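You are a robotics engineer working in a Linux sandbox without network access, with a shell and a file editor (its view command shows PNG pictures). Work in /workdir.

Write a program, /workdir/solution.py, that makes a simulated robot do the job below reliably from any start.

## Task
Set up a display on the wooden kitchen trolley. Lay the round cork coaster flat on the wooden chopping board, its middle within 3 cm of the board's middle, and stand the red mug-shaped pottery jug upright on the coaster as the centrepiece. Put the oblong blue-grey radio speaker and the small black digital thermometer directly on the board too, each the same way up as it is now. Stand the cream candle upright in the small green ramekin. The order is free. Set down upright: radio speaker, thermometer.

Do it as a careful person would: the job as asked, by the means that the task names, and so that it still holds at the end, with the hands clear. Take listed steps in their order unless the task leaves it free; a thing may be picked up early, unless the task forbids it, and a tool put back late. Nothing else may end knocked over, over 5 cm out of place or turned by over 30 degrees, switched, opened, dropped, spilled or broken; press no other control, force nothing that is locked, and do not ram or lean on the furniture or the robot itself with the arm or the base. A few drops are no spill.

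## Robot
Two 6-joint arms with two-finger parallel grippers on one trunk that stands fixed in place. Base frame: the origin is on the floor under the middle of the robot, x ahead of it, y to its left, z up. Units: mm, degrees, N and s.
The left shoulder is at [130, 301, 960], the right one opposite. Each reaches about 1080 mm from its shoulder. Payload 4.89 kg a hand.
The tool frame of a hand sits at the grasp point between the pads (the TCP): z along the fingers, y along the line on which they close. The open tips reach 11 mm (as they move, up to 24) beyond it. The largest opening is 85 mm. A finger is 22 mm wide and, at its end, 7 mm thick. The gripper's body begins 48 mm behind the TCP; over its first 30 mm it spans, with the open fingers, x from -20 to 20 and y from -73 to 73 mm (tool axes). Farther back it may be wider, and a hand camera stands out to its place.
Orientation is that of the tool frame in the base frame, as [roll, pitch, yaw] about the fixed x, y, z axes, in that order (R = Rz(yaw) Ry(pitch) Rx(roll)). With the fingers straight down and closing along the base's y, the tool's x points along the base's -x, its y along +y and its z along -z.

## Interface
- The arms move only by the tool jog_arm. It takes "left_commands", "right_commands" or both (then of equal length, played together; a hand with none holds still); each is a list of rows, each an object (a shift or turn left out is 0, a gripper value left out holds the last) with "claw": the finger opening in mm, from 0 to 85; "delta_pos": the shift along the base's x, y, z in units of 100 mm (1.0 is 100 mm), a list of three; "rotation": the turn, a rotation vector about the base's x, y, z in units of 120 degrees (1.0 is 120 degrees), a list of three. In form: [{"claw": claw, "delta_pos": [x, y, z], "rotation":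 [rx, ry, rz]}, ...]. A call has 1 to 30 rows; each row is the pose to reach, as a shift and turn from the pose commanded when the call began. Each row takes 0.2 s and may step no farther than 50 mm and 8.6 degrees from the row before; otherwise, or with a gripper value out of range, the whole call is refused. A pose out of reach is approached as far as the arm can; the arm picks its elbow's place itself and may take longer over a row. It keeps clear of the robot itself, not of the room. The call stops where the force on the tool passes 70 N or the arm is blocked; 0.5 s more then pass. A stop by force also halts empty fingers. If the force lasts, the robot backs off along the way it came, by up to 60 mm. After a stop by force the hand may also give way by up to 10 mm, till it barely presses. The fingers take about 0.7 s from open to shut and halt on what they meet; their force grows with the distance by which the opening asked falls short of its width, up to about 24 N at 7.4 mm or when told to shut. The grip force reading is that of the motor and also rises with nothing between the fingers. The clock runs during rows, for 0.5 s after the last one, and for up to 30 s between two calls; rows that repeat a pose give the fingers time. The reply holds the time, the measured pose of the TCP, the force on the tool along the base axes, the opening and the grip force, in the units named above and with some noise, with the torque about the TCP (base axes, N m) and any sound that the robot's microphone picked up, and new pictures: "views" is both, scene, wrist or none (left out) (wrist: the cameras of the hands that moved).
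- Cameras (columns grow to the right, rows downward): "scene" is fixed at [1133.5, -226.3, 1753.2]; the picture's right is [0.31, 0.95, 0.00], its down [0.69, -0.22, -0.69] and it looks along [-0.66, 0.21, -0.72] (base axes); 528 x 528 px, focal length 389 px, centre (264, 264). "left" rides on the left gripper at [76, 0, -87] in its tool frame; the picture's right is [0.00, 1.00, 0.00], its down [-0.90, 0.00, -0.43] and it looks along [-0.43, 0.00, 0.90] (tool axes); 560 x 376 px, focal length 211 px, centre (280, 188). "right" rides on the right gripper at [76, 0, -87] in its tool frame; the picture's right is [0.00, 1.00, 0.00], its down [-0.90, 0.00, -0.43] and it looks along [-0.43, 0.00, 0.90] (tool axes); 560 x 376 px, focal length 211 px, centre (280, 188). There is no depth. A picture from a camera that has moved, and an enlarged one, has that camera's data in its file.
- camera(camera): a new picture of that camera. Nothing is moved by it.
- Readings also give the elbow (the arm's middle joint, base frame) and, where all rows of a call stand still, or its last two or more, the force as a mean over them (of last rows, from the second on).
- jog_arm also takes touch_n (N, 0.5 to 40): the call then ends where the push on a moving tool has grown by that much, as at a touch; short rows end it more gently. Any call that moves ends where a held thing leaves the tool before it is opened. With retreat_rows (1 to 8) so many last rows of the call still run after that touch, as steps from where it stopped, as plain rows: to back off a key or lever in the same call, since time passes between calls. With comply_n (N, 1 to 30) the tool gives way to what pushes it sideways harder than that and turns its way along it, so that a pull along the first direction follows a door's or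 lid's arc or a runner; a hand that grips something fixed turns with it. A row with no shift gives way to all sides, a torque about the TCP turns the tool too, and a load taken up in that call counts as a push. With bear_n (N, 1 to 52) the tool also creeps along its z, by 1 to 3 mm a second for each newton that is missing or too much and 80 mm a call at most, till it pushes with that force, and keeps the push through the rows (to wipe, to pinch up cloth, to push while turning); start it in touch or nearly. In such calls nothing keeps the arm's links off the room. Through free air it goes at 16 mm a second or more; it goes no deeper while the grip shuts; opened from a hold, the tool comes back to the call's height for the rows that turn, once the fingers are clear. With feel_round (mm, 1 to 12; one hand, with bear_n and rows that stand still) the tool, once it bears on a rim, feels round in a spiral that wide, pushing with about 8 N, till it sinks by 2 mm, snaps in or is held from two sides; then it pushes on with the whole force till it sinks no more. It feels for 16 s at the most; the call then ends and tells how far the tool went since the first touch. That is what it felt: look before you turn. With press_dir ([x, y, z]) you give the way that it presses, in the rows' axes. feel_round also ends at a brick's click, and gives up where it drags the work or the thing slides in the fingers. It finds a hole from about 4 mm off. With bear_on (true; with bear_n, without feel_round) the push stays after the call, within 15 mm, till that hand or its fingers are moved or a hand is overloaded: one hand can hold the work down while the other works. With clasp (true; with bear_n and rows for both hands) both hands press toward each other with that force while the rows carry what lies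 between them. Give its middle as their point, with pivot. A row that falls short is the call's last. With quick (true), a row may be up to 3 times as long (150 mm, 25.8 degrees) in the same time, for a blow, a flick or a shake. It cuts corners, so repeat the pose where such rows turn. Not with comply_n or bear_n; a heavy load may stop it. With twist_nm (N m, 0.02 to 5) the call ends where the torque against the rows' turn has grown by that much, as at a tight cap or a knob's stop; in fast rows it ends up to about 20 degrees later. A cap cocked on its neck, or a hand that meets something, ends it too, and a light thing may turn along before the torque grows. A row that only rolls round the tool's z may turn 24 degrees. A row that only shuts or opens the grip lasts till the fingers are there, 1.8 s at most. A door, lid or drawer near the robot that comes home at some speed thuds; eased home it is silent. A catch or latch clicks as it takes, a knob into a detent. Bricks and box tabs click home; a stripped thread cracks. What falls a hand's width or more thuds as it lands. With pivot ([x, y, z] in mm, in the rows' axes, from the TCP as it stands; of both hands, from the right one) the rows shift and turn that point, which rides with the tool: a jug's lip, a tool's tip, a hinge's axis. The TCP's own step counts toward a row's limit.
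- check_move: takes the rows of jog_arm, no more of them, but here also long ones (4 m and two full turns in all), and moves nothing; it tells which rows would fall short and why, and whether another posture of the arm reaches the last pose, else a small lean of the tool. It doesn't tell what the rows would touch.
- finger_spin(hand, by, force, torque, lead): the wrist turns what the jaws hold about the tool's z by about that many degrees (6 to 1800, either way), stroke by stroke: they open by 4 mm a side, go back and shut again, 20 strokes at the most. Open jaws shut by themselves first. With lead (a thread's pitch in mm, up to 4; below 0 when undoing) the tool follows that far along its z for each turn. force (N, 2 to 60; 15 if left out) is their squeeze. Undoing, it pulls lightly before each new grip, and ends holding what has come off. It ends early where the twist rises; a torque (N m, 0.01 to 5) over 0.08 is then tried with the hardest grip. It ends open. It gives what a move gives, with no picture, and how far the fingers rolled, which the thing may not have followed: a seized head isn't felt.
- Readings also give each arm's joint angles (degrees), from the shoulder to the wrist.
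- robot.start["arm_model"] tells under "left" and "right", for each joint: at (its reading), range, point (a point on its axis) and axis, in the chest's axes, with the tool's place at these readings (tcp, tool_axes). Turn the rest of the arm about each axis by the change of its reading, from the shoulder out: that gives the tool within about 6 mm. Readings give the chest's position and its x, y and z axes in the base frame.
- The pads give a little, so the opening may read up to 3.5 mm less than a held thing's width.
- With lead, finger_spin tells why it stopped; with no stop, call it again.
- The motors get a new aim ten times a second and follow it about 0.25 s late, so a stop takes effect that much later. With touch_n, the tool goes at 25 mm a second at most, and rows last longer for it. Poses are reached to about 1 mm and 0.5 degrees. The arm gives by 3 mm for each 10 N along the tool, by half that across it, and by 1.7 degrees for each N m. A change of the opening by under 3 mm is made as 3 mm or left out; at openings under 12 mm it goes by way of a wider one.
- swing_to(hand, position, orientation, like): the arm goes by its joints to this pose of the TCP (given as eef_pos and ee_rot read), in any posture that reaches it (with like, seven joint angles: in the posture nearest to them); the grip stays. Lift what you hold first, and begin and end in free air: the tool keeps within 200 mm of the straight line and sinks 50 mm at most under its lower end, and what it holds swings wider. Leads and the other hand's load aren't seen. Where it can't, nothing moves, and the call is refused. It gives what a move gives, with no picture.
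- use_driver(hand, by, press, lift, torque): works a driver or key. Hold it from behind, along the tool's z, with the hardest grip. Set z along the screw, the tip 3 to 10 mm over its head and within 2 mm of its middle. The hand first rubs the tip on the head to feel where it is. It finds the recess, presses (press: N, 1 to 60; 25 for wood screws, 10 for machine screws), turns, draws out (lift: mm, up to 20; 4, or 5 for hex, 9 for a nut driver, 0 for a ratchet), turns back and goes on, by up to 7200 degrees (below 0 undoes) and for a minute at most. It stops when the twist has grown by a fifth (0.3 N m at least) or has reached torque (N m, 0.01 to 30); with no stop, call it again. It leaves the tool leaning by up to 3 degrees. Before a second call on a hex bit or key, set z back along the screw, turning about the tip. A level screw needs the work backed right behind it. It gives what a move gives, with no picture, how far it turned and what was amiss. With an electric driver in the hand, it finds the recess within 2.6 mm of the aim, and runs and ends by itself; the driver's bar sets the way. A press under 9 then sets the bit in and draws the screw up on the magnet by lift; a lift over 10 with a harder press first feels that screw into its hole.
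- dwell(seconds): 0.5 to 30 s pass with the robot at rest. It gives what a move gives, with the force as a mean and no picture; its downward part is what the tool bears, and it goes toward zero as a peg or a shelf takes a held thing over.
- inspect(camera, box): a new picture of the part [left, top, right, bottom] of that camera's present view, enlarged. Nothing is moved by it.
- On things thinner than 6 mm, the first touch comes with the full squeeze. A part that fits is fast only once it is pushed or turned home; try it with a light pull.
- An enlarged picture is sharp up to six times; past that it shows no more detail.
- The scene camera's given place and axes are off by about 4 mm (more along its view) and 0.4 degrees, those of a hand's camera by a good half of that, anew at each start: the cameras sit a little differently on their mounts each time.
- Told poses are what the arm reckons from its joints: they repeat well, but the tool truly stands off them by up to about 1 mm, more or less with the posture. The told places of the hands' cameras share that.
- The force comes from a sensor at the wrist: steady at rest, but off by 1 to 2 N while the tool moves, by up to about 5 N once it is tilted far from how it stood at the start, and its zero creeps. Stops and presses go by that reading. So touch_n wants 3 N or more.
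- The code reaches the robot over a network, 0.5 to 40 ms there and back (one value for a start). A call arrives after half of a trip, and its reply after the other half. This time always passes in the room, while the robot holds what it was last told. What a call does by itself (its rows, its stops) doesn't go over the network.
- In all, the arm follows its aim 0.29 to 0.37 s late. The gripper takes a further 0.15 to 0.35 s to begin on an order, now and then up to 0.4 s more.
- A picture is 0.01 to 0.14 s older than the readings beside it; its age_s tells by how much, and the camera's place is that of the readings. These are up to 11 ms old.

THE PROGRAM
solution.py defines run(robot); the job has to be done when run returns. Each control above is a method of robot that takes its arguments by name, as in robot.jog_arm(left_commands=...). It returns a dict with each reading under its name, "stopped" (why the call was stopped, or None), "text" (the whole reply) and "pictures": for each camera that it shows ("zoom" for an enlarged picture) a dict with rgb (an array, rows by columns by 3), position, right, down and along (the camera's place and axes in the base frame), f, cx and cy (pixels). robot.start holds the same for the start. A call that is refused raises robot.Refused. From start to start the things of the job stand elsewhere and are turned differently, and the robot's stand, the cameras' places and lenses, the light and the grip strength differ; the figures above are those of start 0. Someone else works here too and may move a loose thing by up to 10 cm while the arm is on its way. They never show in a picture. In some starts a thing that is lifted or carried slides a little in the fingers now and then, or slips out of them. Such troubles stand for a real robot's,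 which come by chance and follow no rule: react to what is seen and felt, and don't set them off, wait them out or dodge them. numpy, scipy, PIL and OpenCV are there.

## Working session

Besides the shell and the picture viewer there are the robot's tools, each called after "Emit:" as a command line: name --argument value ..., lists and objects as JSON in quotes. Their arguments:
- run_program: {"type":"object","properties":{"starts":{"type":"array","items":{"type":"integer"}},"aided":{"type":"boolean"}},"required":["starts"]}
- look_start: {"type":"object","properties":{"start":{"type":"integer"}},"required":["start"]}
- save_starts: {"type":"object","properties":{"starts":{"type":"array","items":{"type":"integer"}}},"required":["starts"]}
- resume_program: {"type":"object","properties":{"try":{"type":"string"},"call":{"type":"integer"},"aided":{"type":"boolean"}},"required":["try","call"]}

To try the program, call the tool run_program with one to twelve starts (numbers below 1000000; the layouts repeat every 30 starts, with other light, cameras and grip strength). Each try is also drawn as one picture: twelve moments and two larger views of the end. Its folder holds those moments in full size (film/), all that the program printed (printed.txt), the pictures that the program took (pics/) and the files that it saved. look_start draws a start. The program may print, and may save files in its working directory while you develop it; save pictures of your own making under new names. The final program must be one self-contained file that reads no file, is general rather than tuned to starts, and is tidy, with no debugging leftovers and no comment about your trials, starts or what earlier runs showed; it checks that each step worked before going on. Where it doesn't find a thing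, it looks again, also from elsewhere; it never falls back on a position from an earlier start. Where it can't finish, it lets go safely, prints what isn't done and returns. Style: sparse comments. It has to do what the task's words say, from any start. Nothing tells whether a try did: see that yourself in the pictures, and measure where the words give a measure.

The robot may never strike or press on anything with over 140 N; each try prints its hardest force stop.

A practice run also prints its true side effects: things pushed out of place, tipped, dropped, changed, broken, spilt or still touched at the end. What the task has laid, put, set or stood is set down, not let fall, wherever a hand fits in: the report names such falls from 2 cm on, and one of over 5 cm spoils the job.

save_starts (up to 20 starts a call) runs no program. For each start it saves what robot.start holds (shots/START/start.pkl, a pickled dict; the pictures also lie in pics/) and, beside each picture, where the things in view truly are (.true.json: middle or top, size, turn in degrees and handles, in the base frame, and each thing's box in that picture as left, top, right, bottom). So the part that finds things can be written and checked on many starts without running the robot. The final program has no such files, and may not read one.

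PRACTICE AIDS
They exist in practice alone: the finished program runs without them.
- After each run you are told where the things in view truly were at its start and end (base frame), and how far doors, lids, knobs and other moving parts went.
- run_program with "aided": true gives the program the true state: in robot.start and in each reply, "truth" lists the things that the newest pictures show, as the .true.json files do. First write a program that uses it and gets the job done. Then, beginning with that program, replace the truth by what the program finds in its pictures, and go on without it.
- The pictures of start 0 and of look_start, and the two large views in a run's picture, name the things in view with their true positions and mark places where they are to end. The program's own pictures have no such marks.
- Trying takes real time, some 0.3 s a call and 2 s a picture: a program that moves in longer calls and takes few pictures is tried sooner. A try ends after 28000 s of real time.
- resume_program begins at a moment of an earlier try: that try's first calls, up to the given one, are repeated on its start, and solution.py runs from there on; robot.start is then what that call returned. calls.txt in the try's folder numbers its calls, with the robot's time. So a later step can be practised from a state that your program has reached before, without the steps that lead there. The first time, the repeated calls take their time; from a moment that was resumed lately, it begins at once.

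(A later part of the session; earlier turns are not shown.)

View /workdir/out/s0.png

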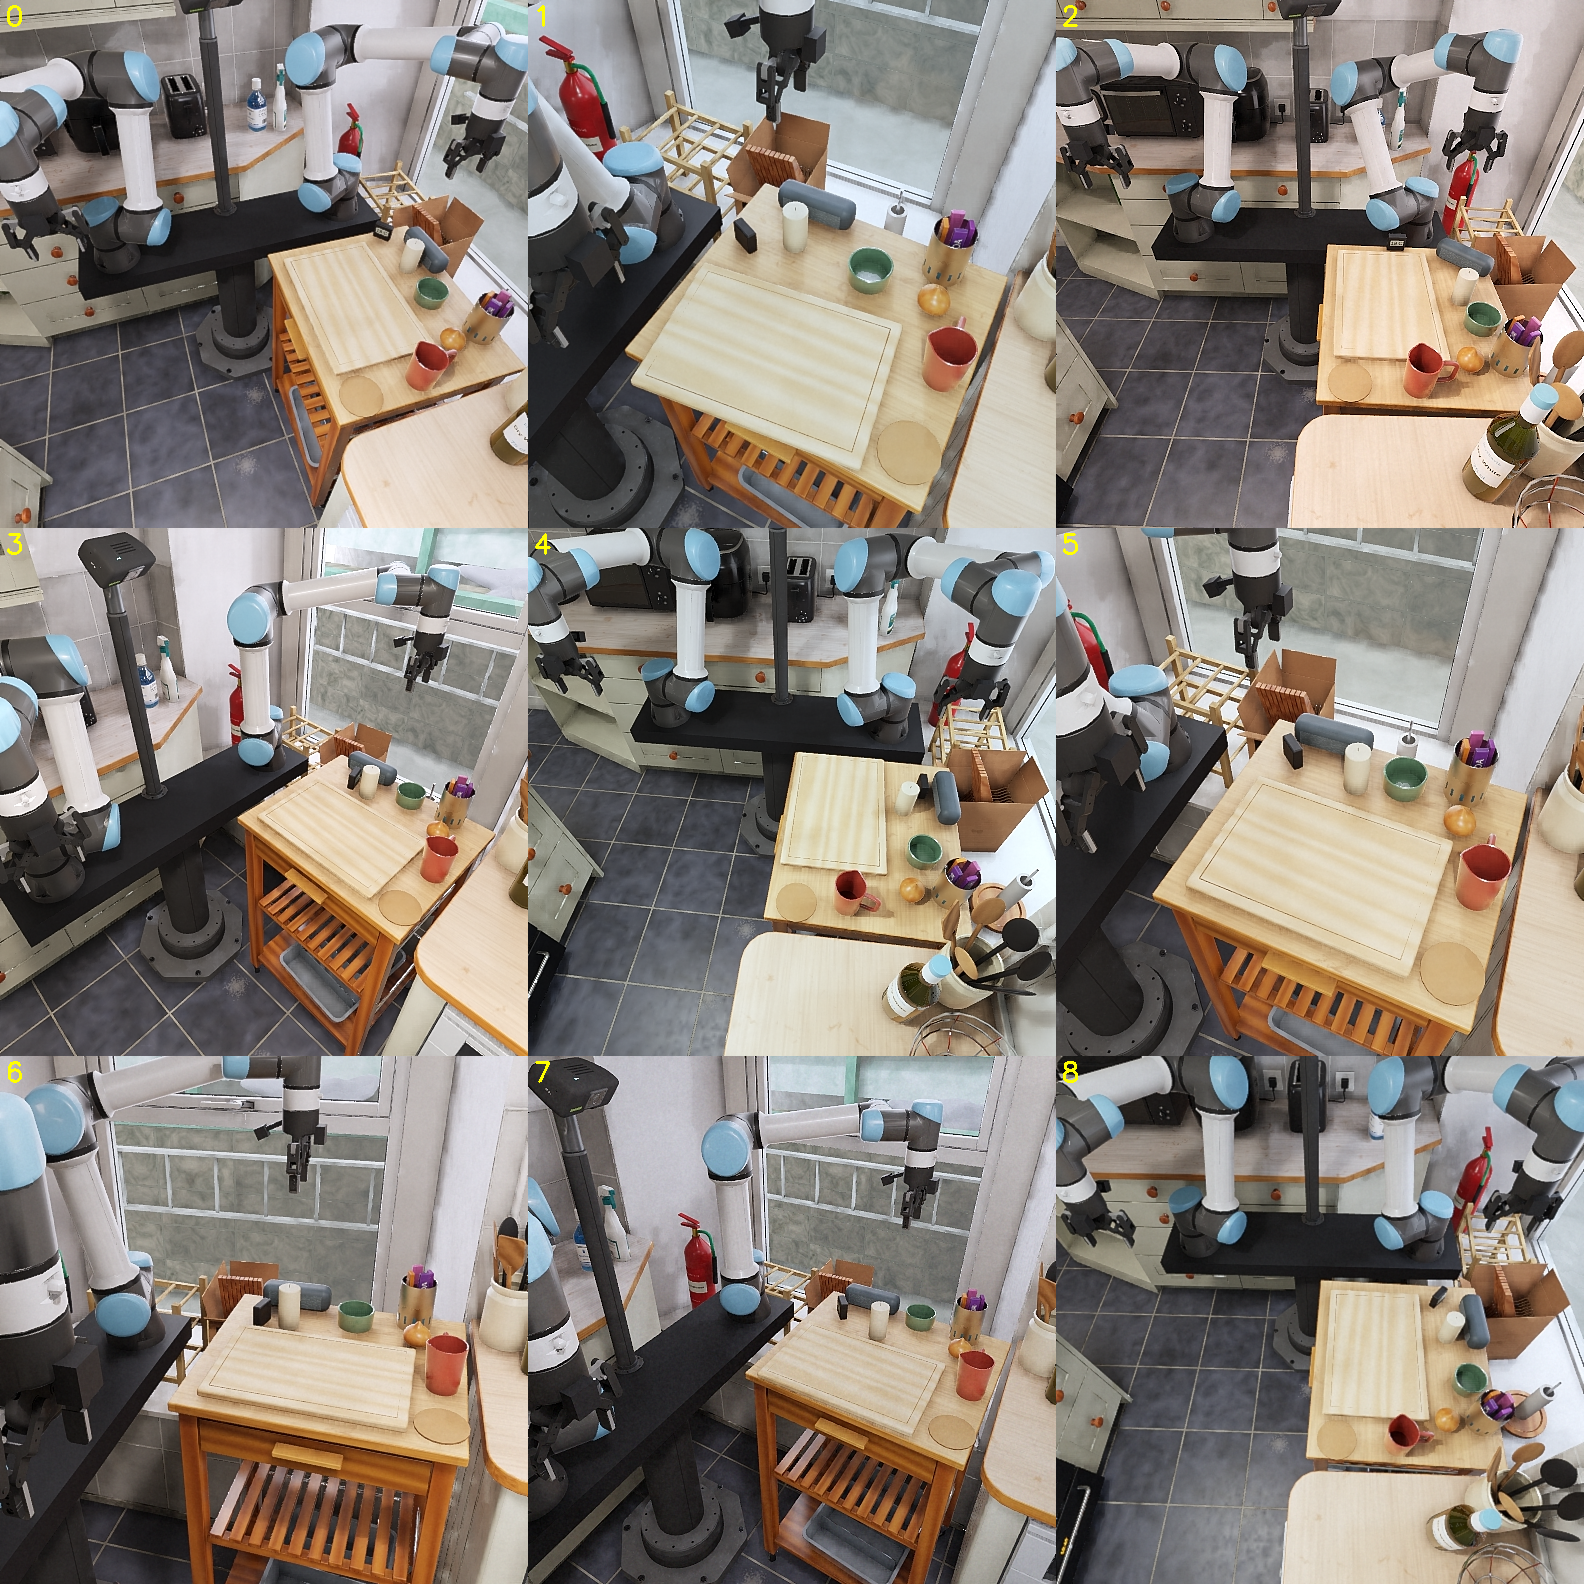

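View /workdir/out/s1.png

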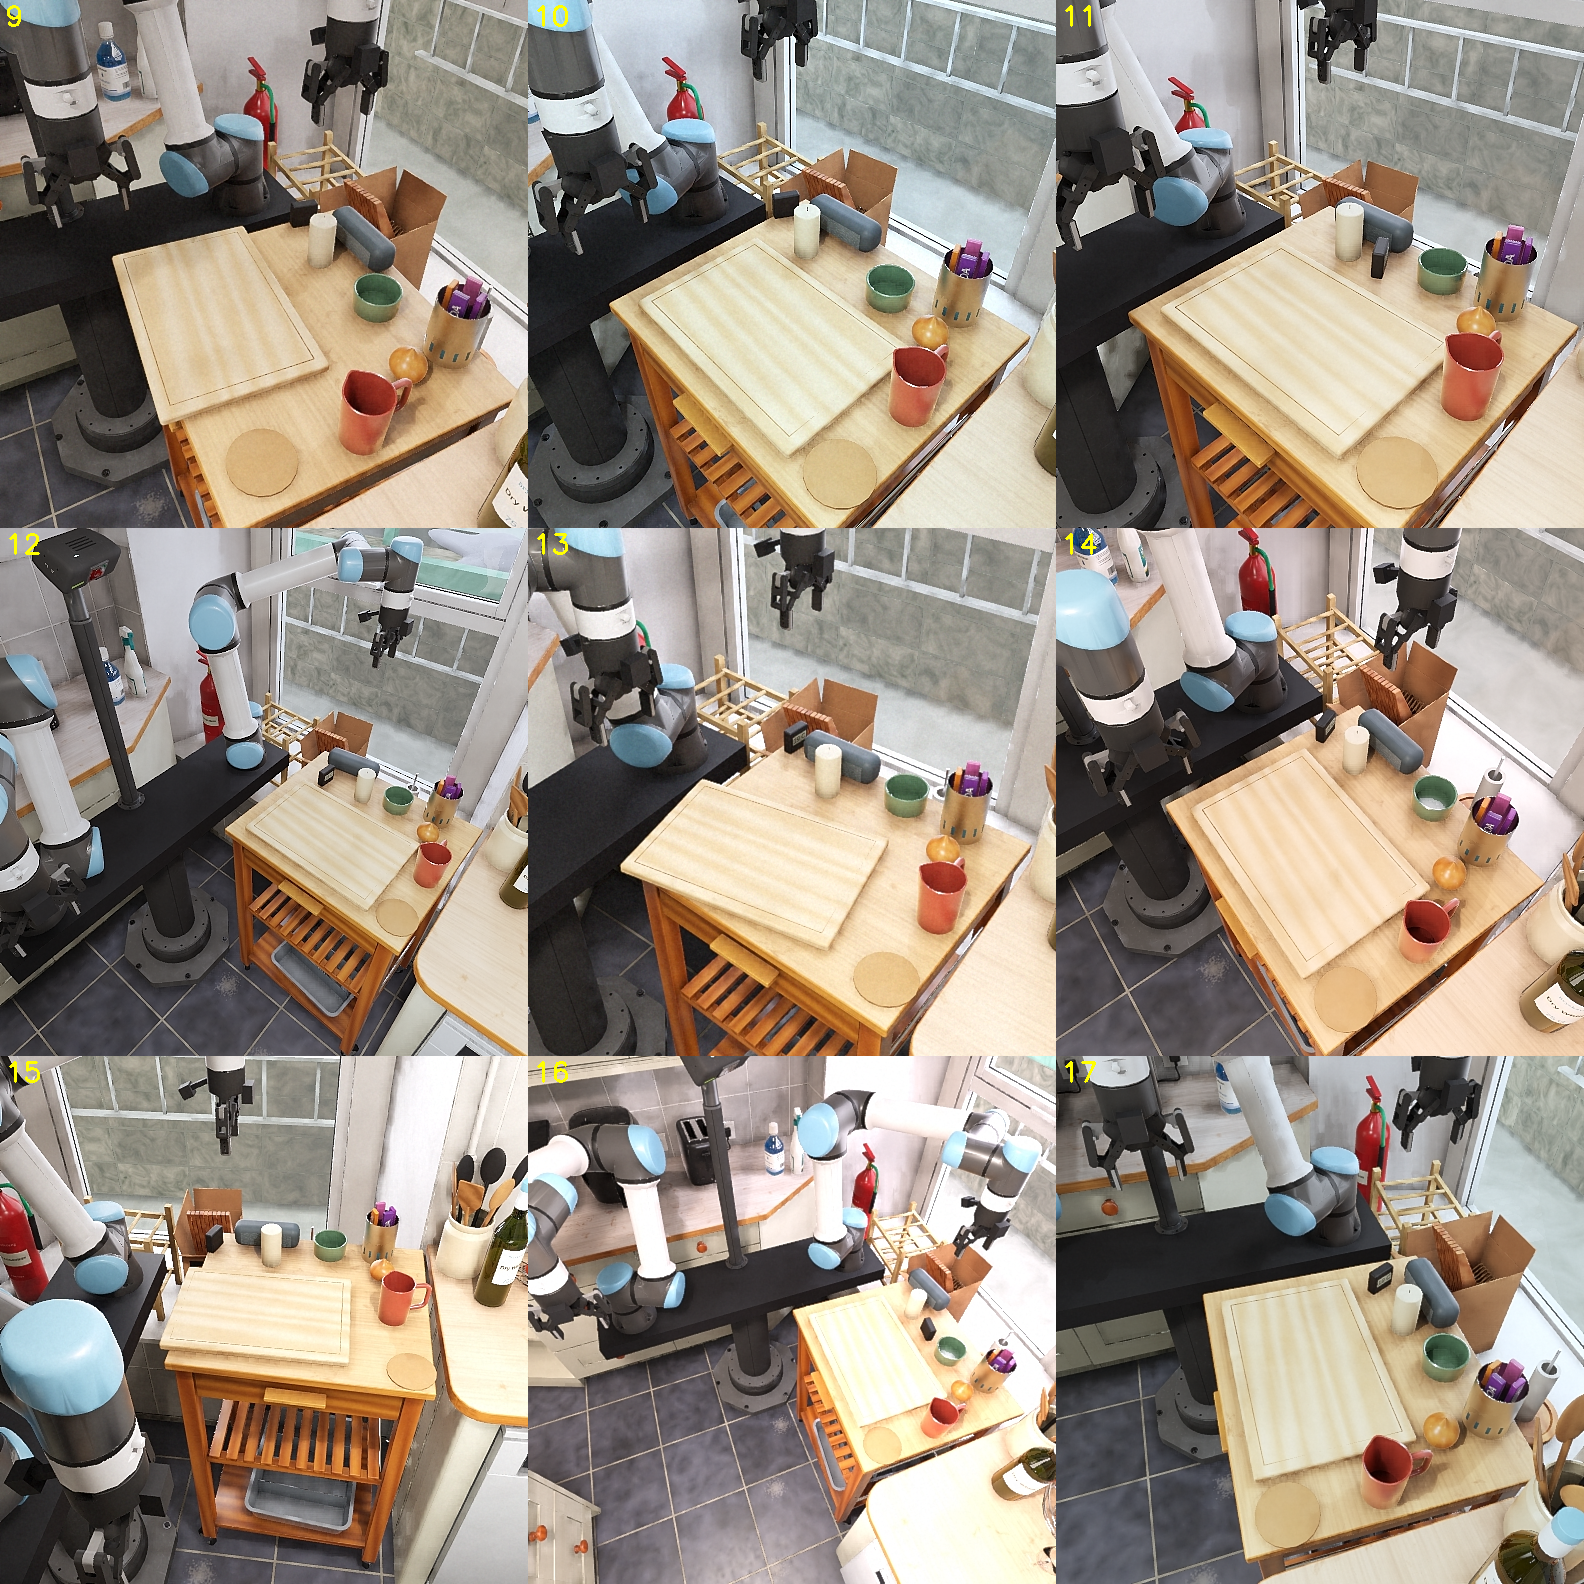

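```bash
cd /workdir; cat > tools/base.py <<'E'
import numpy as np, cv2, pickle
from scipy.spatial.transform import Rotation as Rot

def down(az, lean=0.0):
    """tool down; tool x (camera side) points to azimuth az"""
    a=np.radians(az); x=np.array([np.cos(a),np.sin(a),0]); z=np.array([0,0,-1.0]); y=np.cross(z,x)
    R=np.column_stack([x,y,z])
    return R@Rot.from_rotvec([0,np.radians(lean),0]).as_matrix()

class Arm:
    def __init__(s,robot,name,st):
        s.r=robot; s.n=name; s.st=st; s.claw=85
    @property
    def pos(s): return np.array(s.st[0][s.n+'_eef_pos'],float)
    @property
    def R(s): return Rot.from_euler('xyz',s.st[0][s.n+'_ee_rot'],degrees=True).as_matrix()
    def rd(s,k): return s.st[0][s.n+'_'+k]
    def rows(s,p,R,claw,step,turn):
        d=np.array(p,float)-s.pos
        rv=np.zeros(3) if R is None else Rot.from_matrix(R@s.R.T).as_rotvec(degrees=True)
        n=int(max(1,np.ceil(np.linalg.norm(d)/step),np.ceil(np.linalg.norm(rv)/turn)))
        return [dict(claw=float(s.claw if claw is None else claw),delta_pos=list(map(float,d*(i+1)/n/100)),rotation=list(map(float,rv*(i+1)/n/120))) for i in range(n)]
    def go(s,p,R=None,claw=None,step=40,turn=8,hold=0,**kw):
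        while True:
            rows=s.rows(p,R,claw,step,turn)
            last=len(rows)+hold<=30
            rows=rows+[rows[-1]]*hold if last else rows[:25]
            s.st[0]=s.r.jog_arm(**{s.n+'_commands':rows},**kw)
            if last or s.st[0]['stopped']: break
        if claw is not None: s.claw=claw
        return s.st[0]
    def show(s,tag=''):
        print(tag,s.n,s.rd('eef_pos'),s.rd('ee_rot'),'F',s.rd('wrist_force'),'gap',s.rd('finger_gap'),s.rd('gripper_force'),s.rd('joint angles'),s.st[0]['stopped'])
def proj(pic,P):
    d=np.asarray(P,float)-pic['position']; z=d@pic['along']
    return np.stack([pic['cx']+pic['f']*(d@pic['right'])/z,pic['cy']+pic['f']*(d@pic['down'])/z],-1)
def zoom(robot,cam,pic,P,rad):
    u=proj(pic,P); r=rad*pic['f']/((np.array(P)-pic['position'])@pic['along'])
    h,w=pic['rgb'].shape[:2]
    return robot.inspect(camera=cam,box=[int(max(0,u[0]-r)),int(max(0,u[1]-r)),int(min(w,u[0]+r)),int(min(h,u[1]+r))])
E
cat > tools/e1.py <<'E'
def run(robot):
    st=[robot.start]; L=Arm(robot,'left',st); Rr=Arm(robot,'right',st)
    sc=robot.start['pictures']['scene']
    r=L.go([560,280,1230],down(180,0),views='wrist'); L.show(); print(r['text']); print(r.keys())
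    r=L.go([560,280,1230],down(180,25),views='wrist'); L.show()
    r=robot.inspect(camera='left',box=[140,60,420,248]); print(r['text'],{k:(v if k!='rgb' else v.shape) for k,v in r['pictures']['zoom'].items()})
    r=robot.inspect(camera='left',box=[0,0,560,376]); print({k:(v if k!='rgb' else v.shape) for k,v in r['pictures']['zoom'].items()})
    r=robot.inspect(camera='left',box=[200,100,300,200]); print({k:(v if k!='rgb' else v.shape) for k,v in r['pictures']['zoom'].items()})
    L.go([650,100,1100],down(90,0)); L.show()
    for c in (85,40,0):
        L.go(L.pos,claw=c,hold=3); L.show()
        zoom(robot,'scene',sc,L.pos+[0,0,80],130)
    L.go([650,100,1100],down(180,0)); L.show()
    zoom(robot,'scene',sc,L.pos+[0,0,80],130)
    r=L.go([650,100,1100],down(180,0),claw=85,hold=3,views='wrist')
    zoom(robot,'scene',sc,L.pos+[0,0,80],130)
    r=L.go([700,300,1200],down(180,-15),views='wrist')
E
cat tools/base.py tools/e1.py > solution.py
```

```text
(no output)
```

Emit:
run_program --starts '[6]' --aided true

```text
start 6: the program ran to its end; ended at 19 s after 17 calls; force stops 0; side effects: none; picture: runs/003_start6/film.png
truly, at the start (base frame, mm): cork coaster middle [815.0, 100.0, 902.0], turned 0.0 degrees; chopping board middle [559.0, 206.0, 909.0], turned -2.0 degrees; pottery jug middle [816.0, 248.0, 950.0], turned 93.0 degrees; radio speaker middle [470.0, 495.0, 931.0], turned 0.0 degrees; room thermometer middle [407.0, 392.0, 927.0], turned -105.0 degrees; candle middle [471.0, 394.0, 950.0], turned -91.0 degrees; ramekin middle [622.0, 436.0, 922.0], turned 85.0 degrees; cocoa sachet middle [735.0, 461.0, 971.0], turned -69.0 degrees; cocoa sachet middle [748.0, 490.0, 974.0], turned -159.0 degrees; cocoa sachet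 middle [764.0, 448.0, 974.0], turned 21.0 degrees; sachet tin middle [756.0, 469.0, 957.0], turned -2.0 degrees; cocoa sachet middle [777.0, 477.0, 971.0], turned 111.0 degrees; onion middle [763.0, 377.0, 932.0], turned 0.0 degrees
truly, at the end (base frame, mm): cork coaster middle [815.0, 100.0, 902.0], turned 0.0 degrees; chopping board middle [559.0, 206.0, 909.0], turned -2.0 degrees; pottery jug middle [816.0, 248.0, 950.0], turned 93.0 degrees; radio speaker middle [470.0, 495.0, 931.0], turned 0.0 degrees; room thermometer middle [407.0, 392.0, 927.0], turned -105.0 degrees; candle middle [471.0, 394.0, 950.0], turned -91.0 degrees; ramekin middle [622.0, 436.0, 922.0], turned 85.0 degrees; cocoa sachet middle [764.0, 448.0, 974.0], turned 21.0 degrees; wooden turner middle [935.0, 415.0, 1042.0], turned -126.0 degrees; cocoa sachet middle [735.0, 461.0, 971.0], turned -69.0 degrees; wooden spoon middle [914.0, 450.0, 1043.0], turned -180.0 degrees; onion middle [763.0, 377.0, 932.0], turned 0.0 degrees; cocoa sachet middle [748.0, 490.0, 974.0], turned -159.0 degrees; cocoa sachet middle [777.0, 477.0, 971.0], turned 111.0 degrees; sachet tin middle [756.0, 469.0, 957.0], turned -2.0 degrees; wooden spoon middle [976.0, 414.0, 1043.0], turned -60.0 degrees
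truly, parts that move: kitchen trolley drawer slides from 0 (shut) to 280 (open) mm: 0 at the start, 0 to 0 on the way, 0 at the end

right_ee_rot: [-180.0, 0.0, 180.0]
right_wrist_force: [-0.1, 0.0, 0.2]
right_wrist_torque: [0.01, -0.03, -0.01]
right_finger_gap: 85.3
right_gripper_force: 0.1
right_joint angles: [-27.5, -17.0, 0.0, 91.7, 74.8, 90.0, -27.5]
right_elbow: [-46.9, -357.0, 1365.9]
left joints allow a turn about the tool's z of: [170.0, -170.0]
chest position: [-0.0, -0.1, 960.0]
chest axes: [[1.0, -0.0001, 0.0], [0.0001, 1.0, 0.0], [0.0, 0.0, 1.0]]
dict_keys(['stopped', 'text', 'clock', 'left_eef_pos', 'left_ee_rot', 'left_wrist_force', 'left_wrist_torque', 'left_finger_gap', 'left_gripper_force', 'left_joint angles', 'left_elbow', 'right_eef_pos', 'right_ee_rot', 'right_wrist_force', 'right_wrist_torque', 'right_finger_gap', 'right_gripper_force', 'right_joint angles', 'right_elbow', "left joints allow a turn about the tool's z of", 'chest position', 'chest axes', 'truth', 'pictures'])
 left [560.5, 279.9, 1229.7] [-179.9, -24.5, -180.0] F [1.1, 0.0, 0.5] gap 85.3 0.1 [0.5, 19.4, 0.0, 51.1, 46.0, 89.7, 0.4] None
2.00 times; it has an f, cx and cy of its own {'position': array([ 527.3,  282.3, 1341.1]), 'right': array([-1.0e-04,  1.0e+00, -2.6e-03]), 'down': array([9.999e-01, 2.000e-04, 1.630e-02]), 'along': array([ 0.0163, -0.0026, -0.9999]), 'f': 422.3, 'cx': 280.0, 'cy': 256.0, 'age_s': 0.042, 'rgb': (376, 560, 3)}
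{'position': array([ 527.4,  282.3, 1341. ]), 'right': array([-1.0e-04,  1.0e+00, -2.6e-03]), 'down': array([9.999e-01, 2.000e-04, 1.570e-02]), 'along': array([ 0.0157, -0.0026, -0.9999]), 'f': 211.2, 'cx': 280.0, 'cy': 188.0, 'age_s': 0.038, 'rgb': (376, 560, 3)}
{'position': array([ 527.6,  282.3, 1340.9]), 'right': array([-1.0e-04,  1.0e+00, -2.7e-03]), 'down': array([9.999e-01, 2.000e-04, 1.560e-02]), 'along': array([ 0.0156, -0.0027, -0.9999]), 'f': 794.0, 'cx': 392.8, 'cy': 330.9, 'age_s': 0.025, 'rgb': (376, 560, 3)}
 left [649.8, 100.4, 1100.0] [-179.8, -0.5, 90.0] F [0.4, -0.1, 0.5] gap 85.3 0.1 [17.1, 23.1, 0.0, 68.1, 90.9, 90.4, -72.9] None
 left [649.8, 100.6, 1100.1] [-179.9, -0.5, 90.1] F [0.5, -0.4, 0.2] gap 85.3 0.0 [17.1, 23.1, 0.0, 68.1, 91.0, 90.4, -72.9] None
 left [649.8, 100.6, 1100.0] [-179.9, -0.5, 90.1] F [0.5, -0.4, 0.5] gap 40.0 0.0 [17.1, 23.1, 0.0, 68.1, 91.0, 90.4, -72.9] None
 left [649.8, 100.6, 1100.0] [-179.9, -0.5, 90.1] F [0.3, -0.2, 0.4] gap 0.0 34.4 [17.1, 23.1, 0.0, 68.1, 91.0, 90.4, -72.9] None
 left [649.8, 100.2, 1100.3] [179.7, 0.0, 179.8] F [-0.1, 0.0, -0.5] gap 0.0 34.5 [17.0, 23.0, 0.0, 68.2, 91.2, 90.2, 16.8] None
```

```bash
cd /workdir; ls runs/003_start6 runs/003_start6/pics | tr '\n' ' '; cat runs/003_start6/calls.txt | cut -c1-150; cat > tools/tile.py <<'E'
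import sys,cv2,numpy as np
cols=int(sys.argv[2]); ims=[cv2.imread(f) for f in sys.argv[3:]]
h=max(i.shape[0] for i in ims); w=max(i.shape[1] for i in ims)
out=np.zeros((h*((len(ims)+cols-1)//cols),w*cols,3),np.uint8)
for k,i in enumerate(ims):
    y,x=k//cols*h,k%cols*w
    out[y:y+i.shape[0],x:x+i.shape[1]]=i
    cv2.putText(out,sys.argv[3+k].split('/')[-1][:-4],(x+4,y+16),0,0.5,(0,0,255),1)
cv2.imwrite(sys.argv[1],out)
E
python3 tools/tile.py out/a.png 3 runs/003_start6/pics/*_left.png runs/003_start6/pics/00[3-5]_zoom.png; ls out
```

```text
runs/003_start6: calls.txt film film.png pics printed.txt solution.py  runs/003_start6/pics: 000_left.json 000_left.png 000_right.json 000_right.png 000_scene.json 000_scene.png 001_left.json 001_left.png 002_left.json 002_left.png 003_zoom.json 003_zoom.png 004_zoom.json 004_zoom.png 005_zoom.json 005_zoom.png 009_zoom.json 009_zoom.png 011_zoom.json 011_zoom.png 014_zoom.json 014_zoom.png 016_zoom.json 016_zoom.png 017_left.json 017_left.png 018_zoom.json 018_zoom.png 019_left.json 019_left.png 1 1.7 s jog_arm
2 3.3 s jog_arm
3 3.3 s inspect
4 3.3 s inspect
5 3.4 s inspect
6 6.5 s jog_arm
7 8.0 s jog_arm
8 8.0 s inspect
9 10.3 s jog_arm
10 10.4 s inspect
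11 12.5 s jog_arm
12 12.5 s inspect
13 15.6 s jog_arm
14 15.7 s inspect
15 17.2 s jog_arm
16 17.2 s inspect
17 19.1 s jog_arm
a.png
s0.png
s1.png
s2.png
s3.png
```

```bash
cd /workdir; P=runs/003_start6/pics; python3 tools/tile.py out/a.png 3 $P/001_left.png $P/002_left.png $P/003_zoom.png $P/005_zoom.png $P/017_left.png $P/019_left.png; python3 tools/tile.py out/b.png 3 $P/009_zoom.png $P/011_zoom.png $P/014_zoom.png $P/016_zoom.png $P/018_zoom.png
```

```text
(no output)
```

View /workdir/out/a.png

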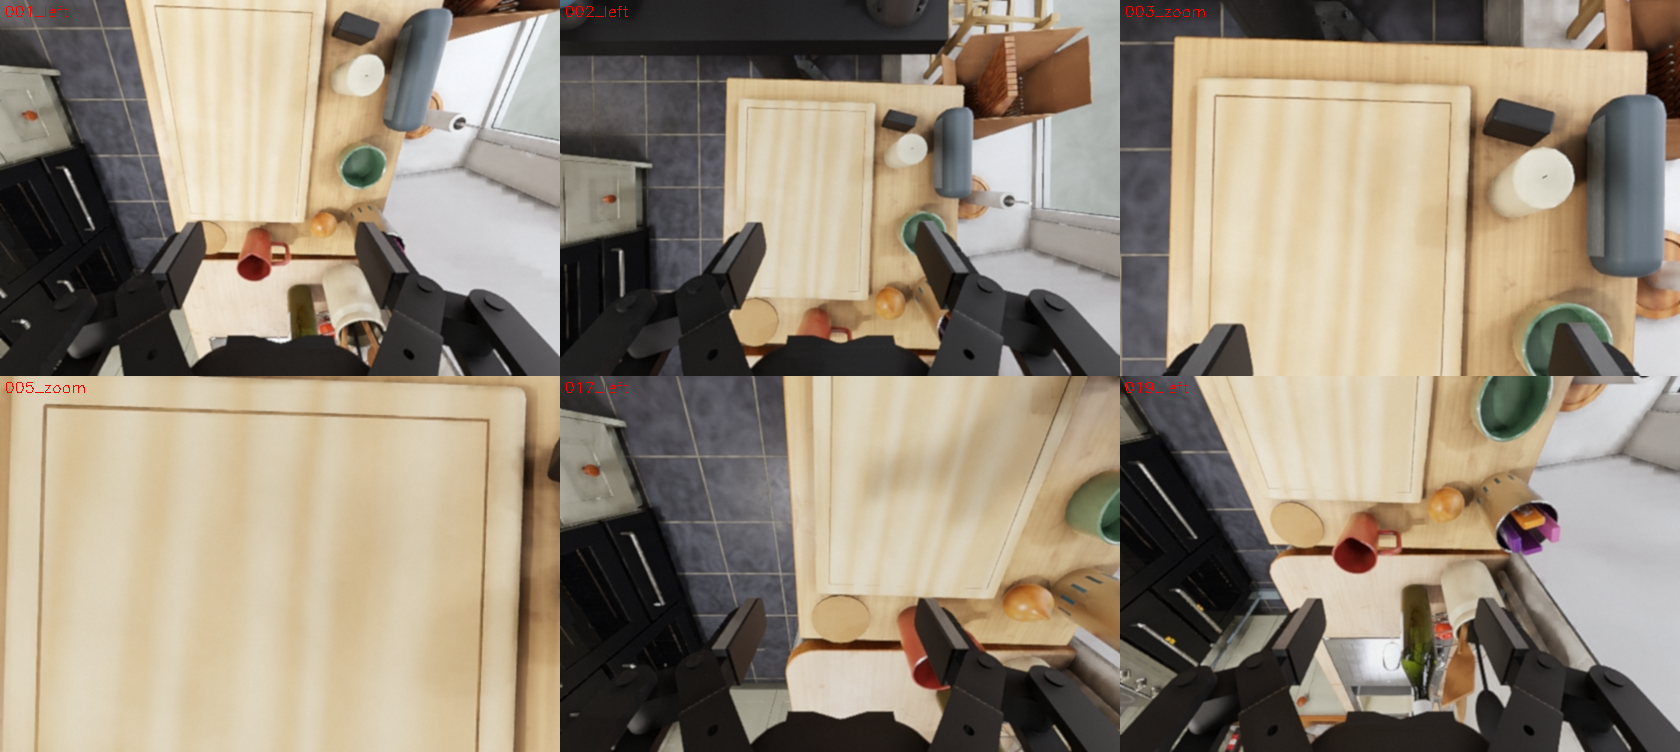

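View /workdir/out/b.png

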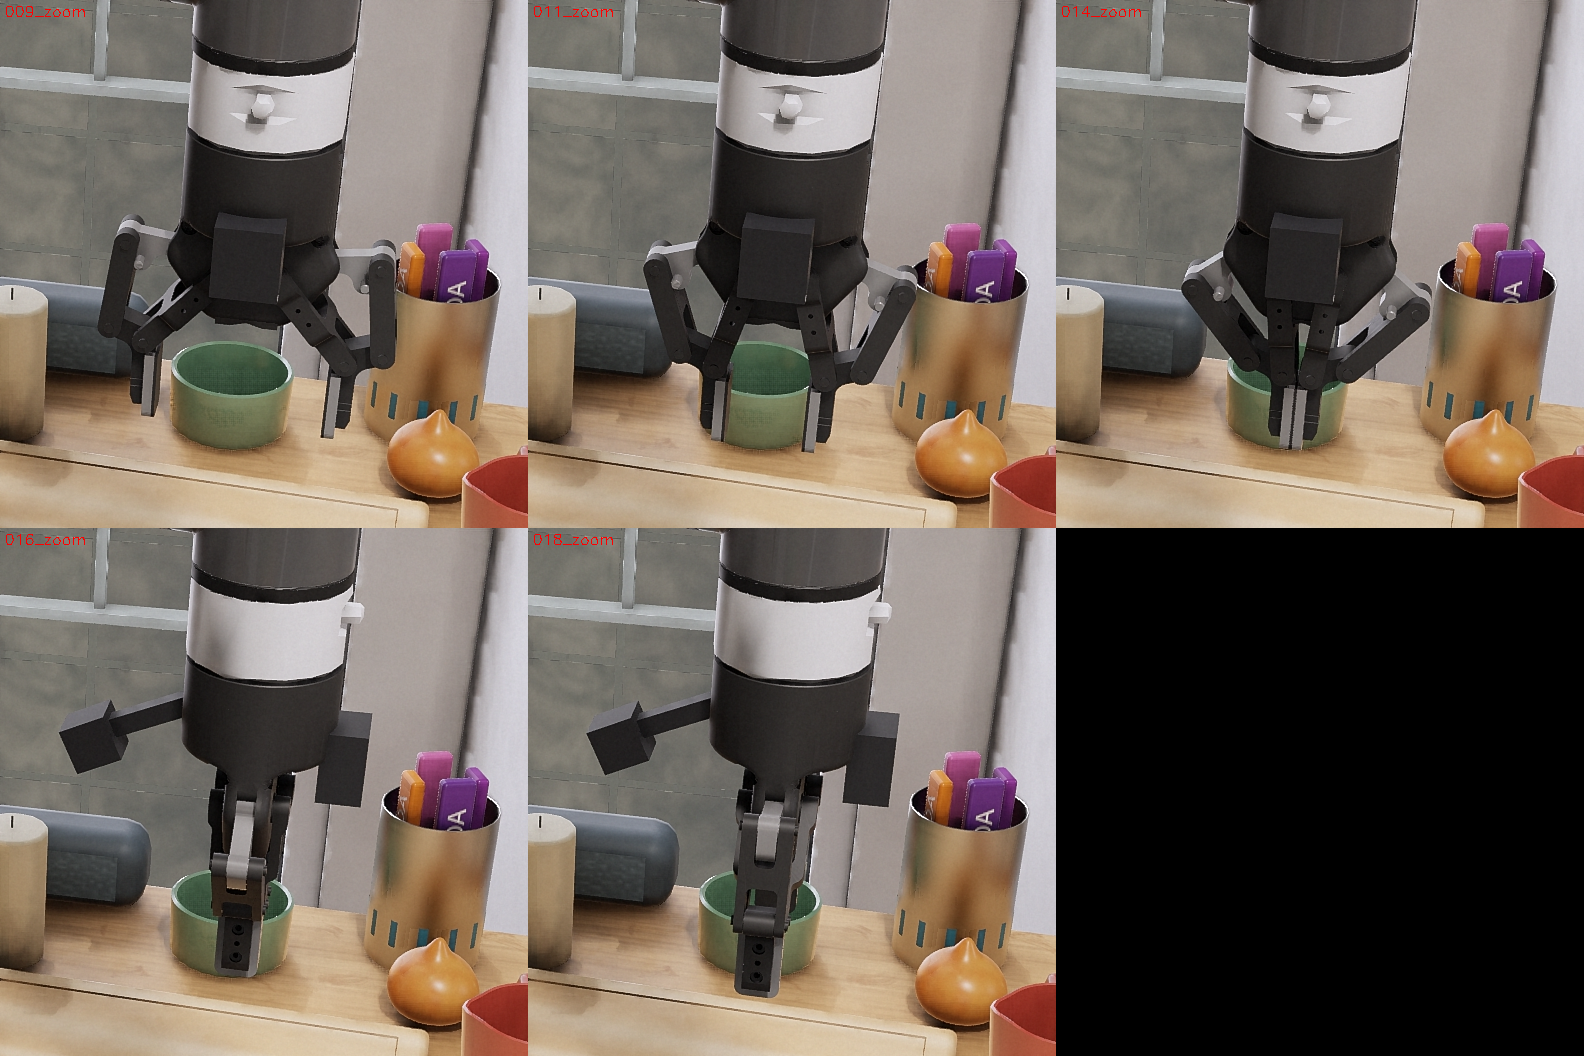

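```bash
cd /workdir; cat >> tools/base.py <<'E'
def truth(r,name):
    for t in r.get('truth',[]) if isinstance(r.get('truth'),list) else r['truth']['things']:
        if name in t['name']: return t
def tip(g):
    y=37-(85.3-g)/2
    return 11+np.sqrt(57.5**2-y*y)-44
def side(az,tilt,cam=1):
    a,t=np.radians(az),np.radians(tilt)
    z=np.array([np.cos(a)*np.cos(t),np.sin(a)*np.cos(t),-np.sin(t)]); x=cam*np.array([-np.sin(a),np.cos(a),0])
    return np.column_stack([x,np.cross(z,x),z])
E
cat > tools/e2.py <<'E'
def run(robot):
    st=[robot.start]; L=Arm(robot,'left',st); Rr=Arm(robot,'right',st)
    sc=robot.start['pictures']['scene']
    r=L.go([815,80,1030],down(180,0),views='wrist'); L.show()
    c=np.array(truth(r,'coaster')['centre']); print(c)
    L.go([c[0],c[1]+15,940],down(180,0),claw=20); L.show()
    L.go([c[0],c[1]+15,915],touch_n=3); L.show('touch')
    p=L.pos
    r=L.go(p+[0,-45,0],step=5,bear_n=4,views='wrist'); L.show('drag'); print(truth(r,'coaster')); print(r['text'][:200])
    r=L.go(L.pos+[0,0,100],claw=85,views='wrist'); print(truth(r,'coaster'))
    c=np.array(truth(r,'coaster')['centre'])
    L.go([600,350,1200])
    for cam in (1,-1):
      for az in (90,75,60):
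        R=side(az,0,cam)
        d=(c-R[:,2]*150)-Rr.pos
        rv=Rot.from_matrix(R@Rr.R.T).as_rotvec(degrees=True)
        t=robot.check_move(right_commands=[dict(delta_pos=list(d/100),rotation=list(rv/120))])['text']
        print(cam,az,rv.round(),t[:300])
    R=side(90,0,1)
    Rr.go(c-R[:,2]*200+[-100,0,150],R); Rr.show()
    Rr.go(c-R[:,2]*130,R,claw=30,views='both'); Rr.show()
E
cat tools/base.py tools/e2.py > solution.py
```

```text
(no output)
```

Emit:
run_program --starts '[6]' --aided true

```text
start 6: the program ran to its end; ended at 20 s after 14 calls; force stops 0; side effects: none; picture: runs/004_start6/film.png
truly, at the start (base frame, mm): cork coaster middle [815.0, 100.0, 902.0], turned 0.0 degrees; chopping board middle [559.0, 206.0, 909.0], turned -2.0 degrees; pottery jug middle [816.0, 248.0, 950.0], turned 93.0 degrees; radio speaker middle [470.0, 495.0, 931.0], turned 0.0 degrees; room thermometer middle [407.0, 392.0, 927.0], turned -105.0 degrees; candle middle [471.0, 394.0, 950.0], turned -91.0 degrees; ramekin middle [622.0, 436.0, 922.0], turned 85.0 degrees; cocoa sachet middle [735.0, 461.0, 971.0], turned -69.0 degrees; cocoa sachet middle [748.0, 490.0, 974.0], turned -159.0 degrees; cocoa sachet middle [764.0, 448.0, 974.0], turned 21.0 degrees; sachet tin middle [756.0, 469.0, 957.0], turned -2.0 degrees; cocoa sachet middle [777.0, 477.0, 971.0], turned 111.0 degrees; onion middle [763.0, 377.0, 932.0], turned 0.0 degrees
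truly, at the end (base frame, mm): cork coaster middle [815.0, 69.0, 902.0], turned 0.0 degrees; chopping board middle [559.0, 206.0, 909.0], turned -2.0 degrees; pottery jug middle [816.0, 248.0, 950.0], turned 93.0 degrees; radio speaker middle [470.0, 495.0, 931.0], turned 0.0 degrees; room thermometer middle [407.0, 392.0, 927.0], turned -105.0 degrees; candle middle [471.0, 394.0, 950.0], turned -91.0 degrees; ramekin middle [622.0, 436.0, 922.0], turned 85.0 degrees; cocoa sachet middle [735.0, 461.0, 971.0], turned -69.0 degrees; cocoa sachet middle [764.0, 448.0, 974.0], turned 21.0 degrees; cocoa sachet middle [748.0, 490.0, 974.0], turned -159.0 degrees; cocoa sachet middle [777.0, 477.0, 971.0], turned 111.0 degrees; sachet tin middle [756.0, 469.0, 957.0], turned -2.0 degrees; onion middle [763.0, 377.0, 932.0], turned 0.0 degrees; wooden spoon middle [914.0, 450.0, 1043.0], turned -180.0 degrees; wooden turner middle [935.0, 415.0, 1042.0], turned -126.0 degrees; kitchen trolley drawer middle [590.0, 209.0, 804.0], slid to 0.0 (shut 0.0, open 280.0)
truly, parts that move: kitchen trolley drawer slides from 0 (shut) to 280 (open) mm: 0 at the start, 0 to 0 on the way, 0 at the end
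 left [814.3, 79.9, 1029.5] [179.9, -0.1, -180.0] F [0.2, 0.1, 0.2] gap 85.3 0.1 [15.0, 50.3, 0.0, 33.8, 84.0, 90.1, 15.0] None
[815. 100. 902.]
 left [815.7, 114.7, 940.6] [179.8, 0.2, -180.0] F [0.1, 0.5, -0.4] gap 20.3 0.0 [12.6, 48.1, 0.0, 51.0, 99.2, 90.2, 12.6] None
touch left [815.4, 115.3, 928.8] [179.9, 0.1, -180.0] F [0.9, -0.8, 1.5] gap 20.3 0.3 [12.5, 48.4, 0.0, 52.1, 100.6, 90.1, 12.5] stopped in row 1 (left hand): the force on the tool changed by as much as was asked; the commanded pose now lies on the row's line, as far along as the tool got
drag left [815.4, 70.9, 928.8] [179.7, 0.2, 179.9] F [-0.3, 1.6, 4.1] gap 20.3 0.0 [15.6, 51.6, 0.0, 46.3, 98.0, 90.3, 15.6] None
{'name': 'cork coaster', 'centre': [816.0, 69.0, 902.0], 'size': [100.0, 100.0, 5.0], 'yaw': 0.0, 'tilt': 0, 'foot_top_z': [900.0, 905.0]}
clock: 9.5
left_eef_pos: [815.4, 70.9, 928.8]
left_ee_rot: [179.7, 0.2, 179.9]
left_wrist_force: [-0.3, 1.6, 4.1]
left_wrist_torque: [0.13, 0.0, -0.03]
left_finger_gap: 20.3
left_gripper_force: 0.0
le
{'name': 'cork coaster', 'centre': [815.0, 69.0, 902.0], 'size': [100.0, 100.0, 5.0], 'yaw': 0.0, 'tilt': 0, 'foot_top_z': [900.0, 905.0]}
1 90 [90. -0.  0.] right hand would fall short: row 1 (row 1: the arm can't take that pose from this posture; short by 6.0 mm and 1.0 degrees; another posture of the arm reaches the last pose)
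1 75 [ 89. -12. -12.] every row is in reach
1 60 [ 88. -24. -24.] every row is in reach
-1 90 [   0.  127. -127.] every row is in reach
-1 75 [ -16. -119.  119.] every row is in reach
-1 60 [ -30. -110.  110.] every row is in reach
 right [715.5, -131.6, 1052.3] [90.1, -0.1, 179.9] F [-0.3, 2.0, -2.5] gap 85.3 0.1 [-7.7, 39.9, 0.0, 69.9, 20.5, 7.6, -89.2] None
 right [814.7, -60.1, 902.0] [90.1, -0.1, -179.6] F [-0.6, 3.2, -3.0] gap 29.9 0.1 [-1.2, 63.9, 0.0, 47.7, 25.9, 1.6, -85.6] None
```

```bash
cd /workdir; ls runs/004_start6/pics/*.png runs/004_start6/film | tr '\n' ' '; P=runs/004_start6/pics; python3 tools/tile.py out/a.png 3 $(ls $P/*.png | grep -v 000_)
```

```text
runs/004_start6/pics/000_left.png runs/004_start6/pics/000_right.png runs/004_start6/pics/000_scene.png runs/004_start6/pics/001_left.png runs/004_start6/pics/005_left.png runs/004_start6/pics/006_left.png runs/004_start6/pics/017_right.png runs/004_start6/pics/017_scene.png  runs/004_start6/film: 00_0s.png 01_0s.png 02_6s.png 03_6s.png 04_12s.png 05_12s.png 06_18s.png 07_18s.png 08_20s.png 09_20s.png 10_20s.png 11_20s.png 
```

View /workdir/out/a.png

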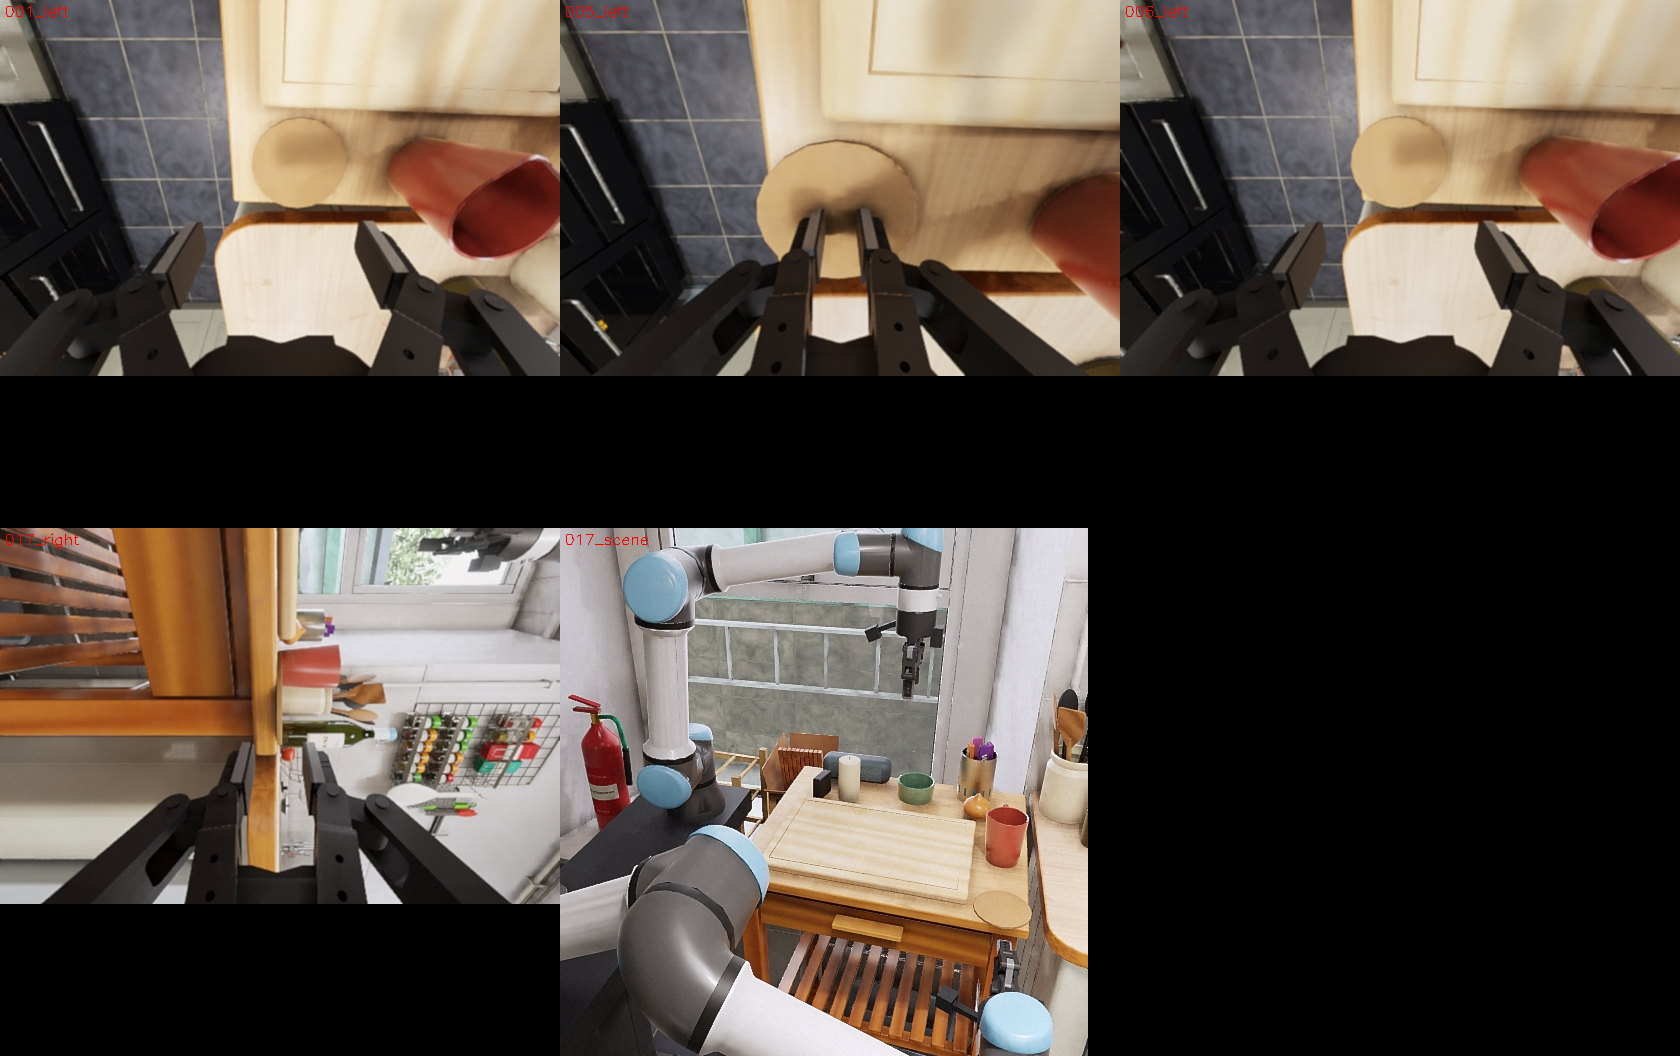

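```bash
cd /workdir; cat > tools/io.py <<'E'
E
rm tools/io.py; cat > tools/pio.py <<'E'
import json,cv2,numpy as np
def load(f):
    j=json.load(open(f[:-4]+'.json'))
    p={k:(np.array(v) if isinstance(v,list) else v) for k,v in j.items()}
    p['rgb']=cv2.imread(f)[:,:,::-1].copy()
    return p
def proj(pic,P):
    d=np.asarray(P,float)-pic['position']; z=d@pic['along']
    return np.stack([pic['cx']+pic['f']*(d@pic['right'])/z,pic['cy']+pic['f']*(d@pic['down'])/z],-1)
def rect(p,z,x0,x1,y0,y1,s=1.0):
    X,Y=np.meshgrid(np.arange(x0,x1,s),np.arange(y0,y1,s),indexing='ij')
    u=(proj(p,np.stack([X,Y,X*0+z],-1))-0.5).astype(np.float32)
    return cv2.remap(p['rgb'],u[...,0],u[...,1],cv2.INTER_CUBIC)
E
cat > tools/e3.py <<'E'
def run(robot):
    st=[robot.start]; L=Arm(robot,'left',st); Rr=Arm(robot,'right',st)
    sc=robot.start['pictures']['scene']
    Rr.go([450,-400,1200])
    r=L.go([600,280,1230],down(180,0),views='wrist'); b=truth(r,'board'); 
    r=L.go([815,80,1030],down(180,0),views='wrist'); L.show()
    c=np.array(truth(r,'coaster')['centre']); print(c)
    L.go([c[0],c[1]+15,935],down(90,0),claw=20); L.show()
    L.go([c[0],c[1]+15,915],touch_n=3); L.show('touch')
    L.go(L.pos,bear_n=6,hold=4); L.show('bear')
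    p=L.pos
    r=L.go([p[0],40+15,p[2]],step=4,bear_n=6,views='wrist'); L.show('drag'); print(truth(r,'coaster'))
    r=L.go(L.pos+[0,0,100],claw=85,views='wrist'); print(truth(r,'coaster'))
    c=np.array(truth(r,'coaster')['centre'])
    L.go([600,350,1200],down(180))
    R=side(72,0,1); c[2]=903.5
    Rr.go(c-R[:,2]*200+[-100,0,150],R); Rr.show()
    Rr.go(c-R[:,2]*130,R,claw=24); Rr.show()
    Rr.go(c-R[:,2]*(50-22+24),R,touch_n=4); Rr.show()
    Rr.go(Rr.pos,claw=0,hold=2,views='wrist'); Rr.show()
    zoom(robot,'scene',sc,c,120)
    r=Rr.go(Rr.pos+[0,0,45],step=15,views='wrist'); Rr.show(); print(truth(r,'coaster'))
    bc=np.array(b['centre']); 
    R2=side(72,8,1)
    far=np.array([bc[0],bc[1]-137+72,918]); tcp=far-R2[:,2]*(78+24)+[0,0,2.5]
    Rr.go(tcp+[0,-20,25],R2,step=25); Rr.show()
    Rr.go(tcp+[0,0,8],R2,step=25); Rr.show()
    r=Rr.go(tcp+[0,0,-6],R2,touch_n=3,views='wrist'); Rr.show(); print(tcp,truth(r,'coaster'))
    zoom(robot,'scene',sc,tcp,120)
    r=Rr.go(Rr.pos,claw=16,hold=2,views='wrist'); Rr.show(); print(truth(r,'coaster'))
    zoom(robot,'scene',sc,tcp,120)
    r=Rr.go(Rr.pos-R2[:,2]*60,step=8,views='wrist'); Rr.show(); print(truth(r,'coaster'))
    c=np.array(truth(r,'coaster')['centre'])
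    Rr.go([500,-300,1100])
    u=(bc-c)[:2]; D=np.linalg.norm(u); u/=D; u=np.append(u,0); az=np.degrees(np.arctan2(u[1],u[0]))
    L.go([*(c+u*15)[:2],1000],down(az,0),claw=20); L.show()
    L.go([*(c+u*15)[:2],955]); L.show()
    L.go(L.pos-[0,0,20],touch_n=3); L.show('touch')
    L.go(L.pos,bear_n=6,hold=4); L.show('bear')
    r=L.go(L.pos+u*D,step=6,bear_n=6,views='wrist'); L.show('drag'); print(truth(r,'coaster'))
    r=L.go(L.pos+[0,0,100],claw=85,views='wrist'); print(truth(r,'coaster'))
E
cat tools/base.py tools/e3.py > solution.py
cd tools; python3 - <<'E'
from pio import *
a=rect(load('../runs/003_start6/pics/001_left.png'),900,250,950,-30,580)
b=rect(load('../runs/003_start6/pics/002_left.png'),900,250,950,-30,580)
o=np.hstack([a,b])[:,:,::-1].copy()
for x in range(300,950,100): cv2.putText(o,str(x),(0,x-250),0,0.4,(0,0,255)); cv2.line(o,(0,x-250),(1220,x-250),(255,0,0),1)
for y in range(0,580,100): cv2.putText(o,str(y),(y+30,10),0,0.4,(0,0,255)); cv2.line(o,(y+30,0),(y+30,700),(255,0,0),1)
cv2.imwrite('../out/a.png',o)
E
```

```text
(no output)
```

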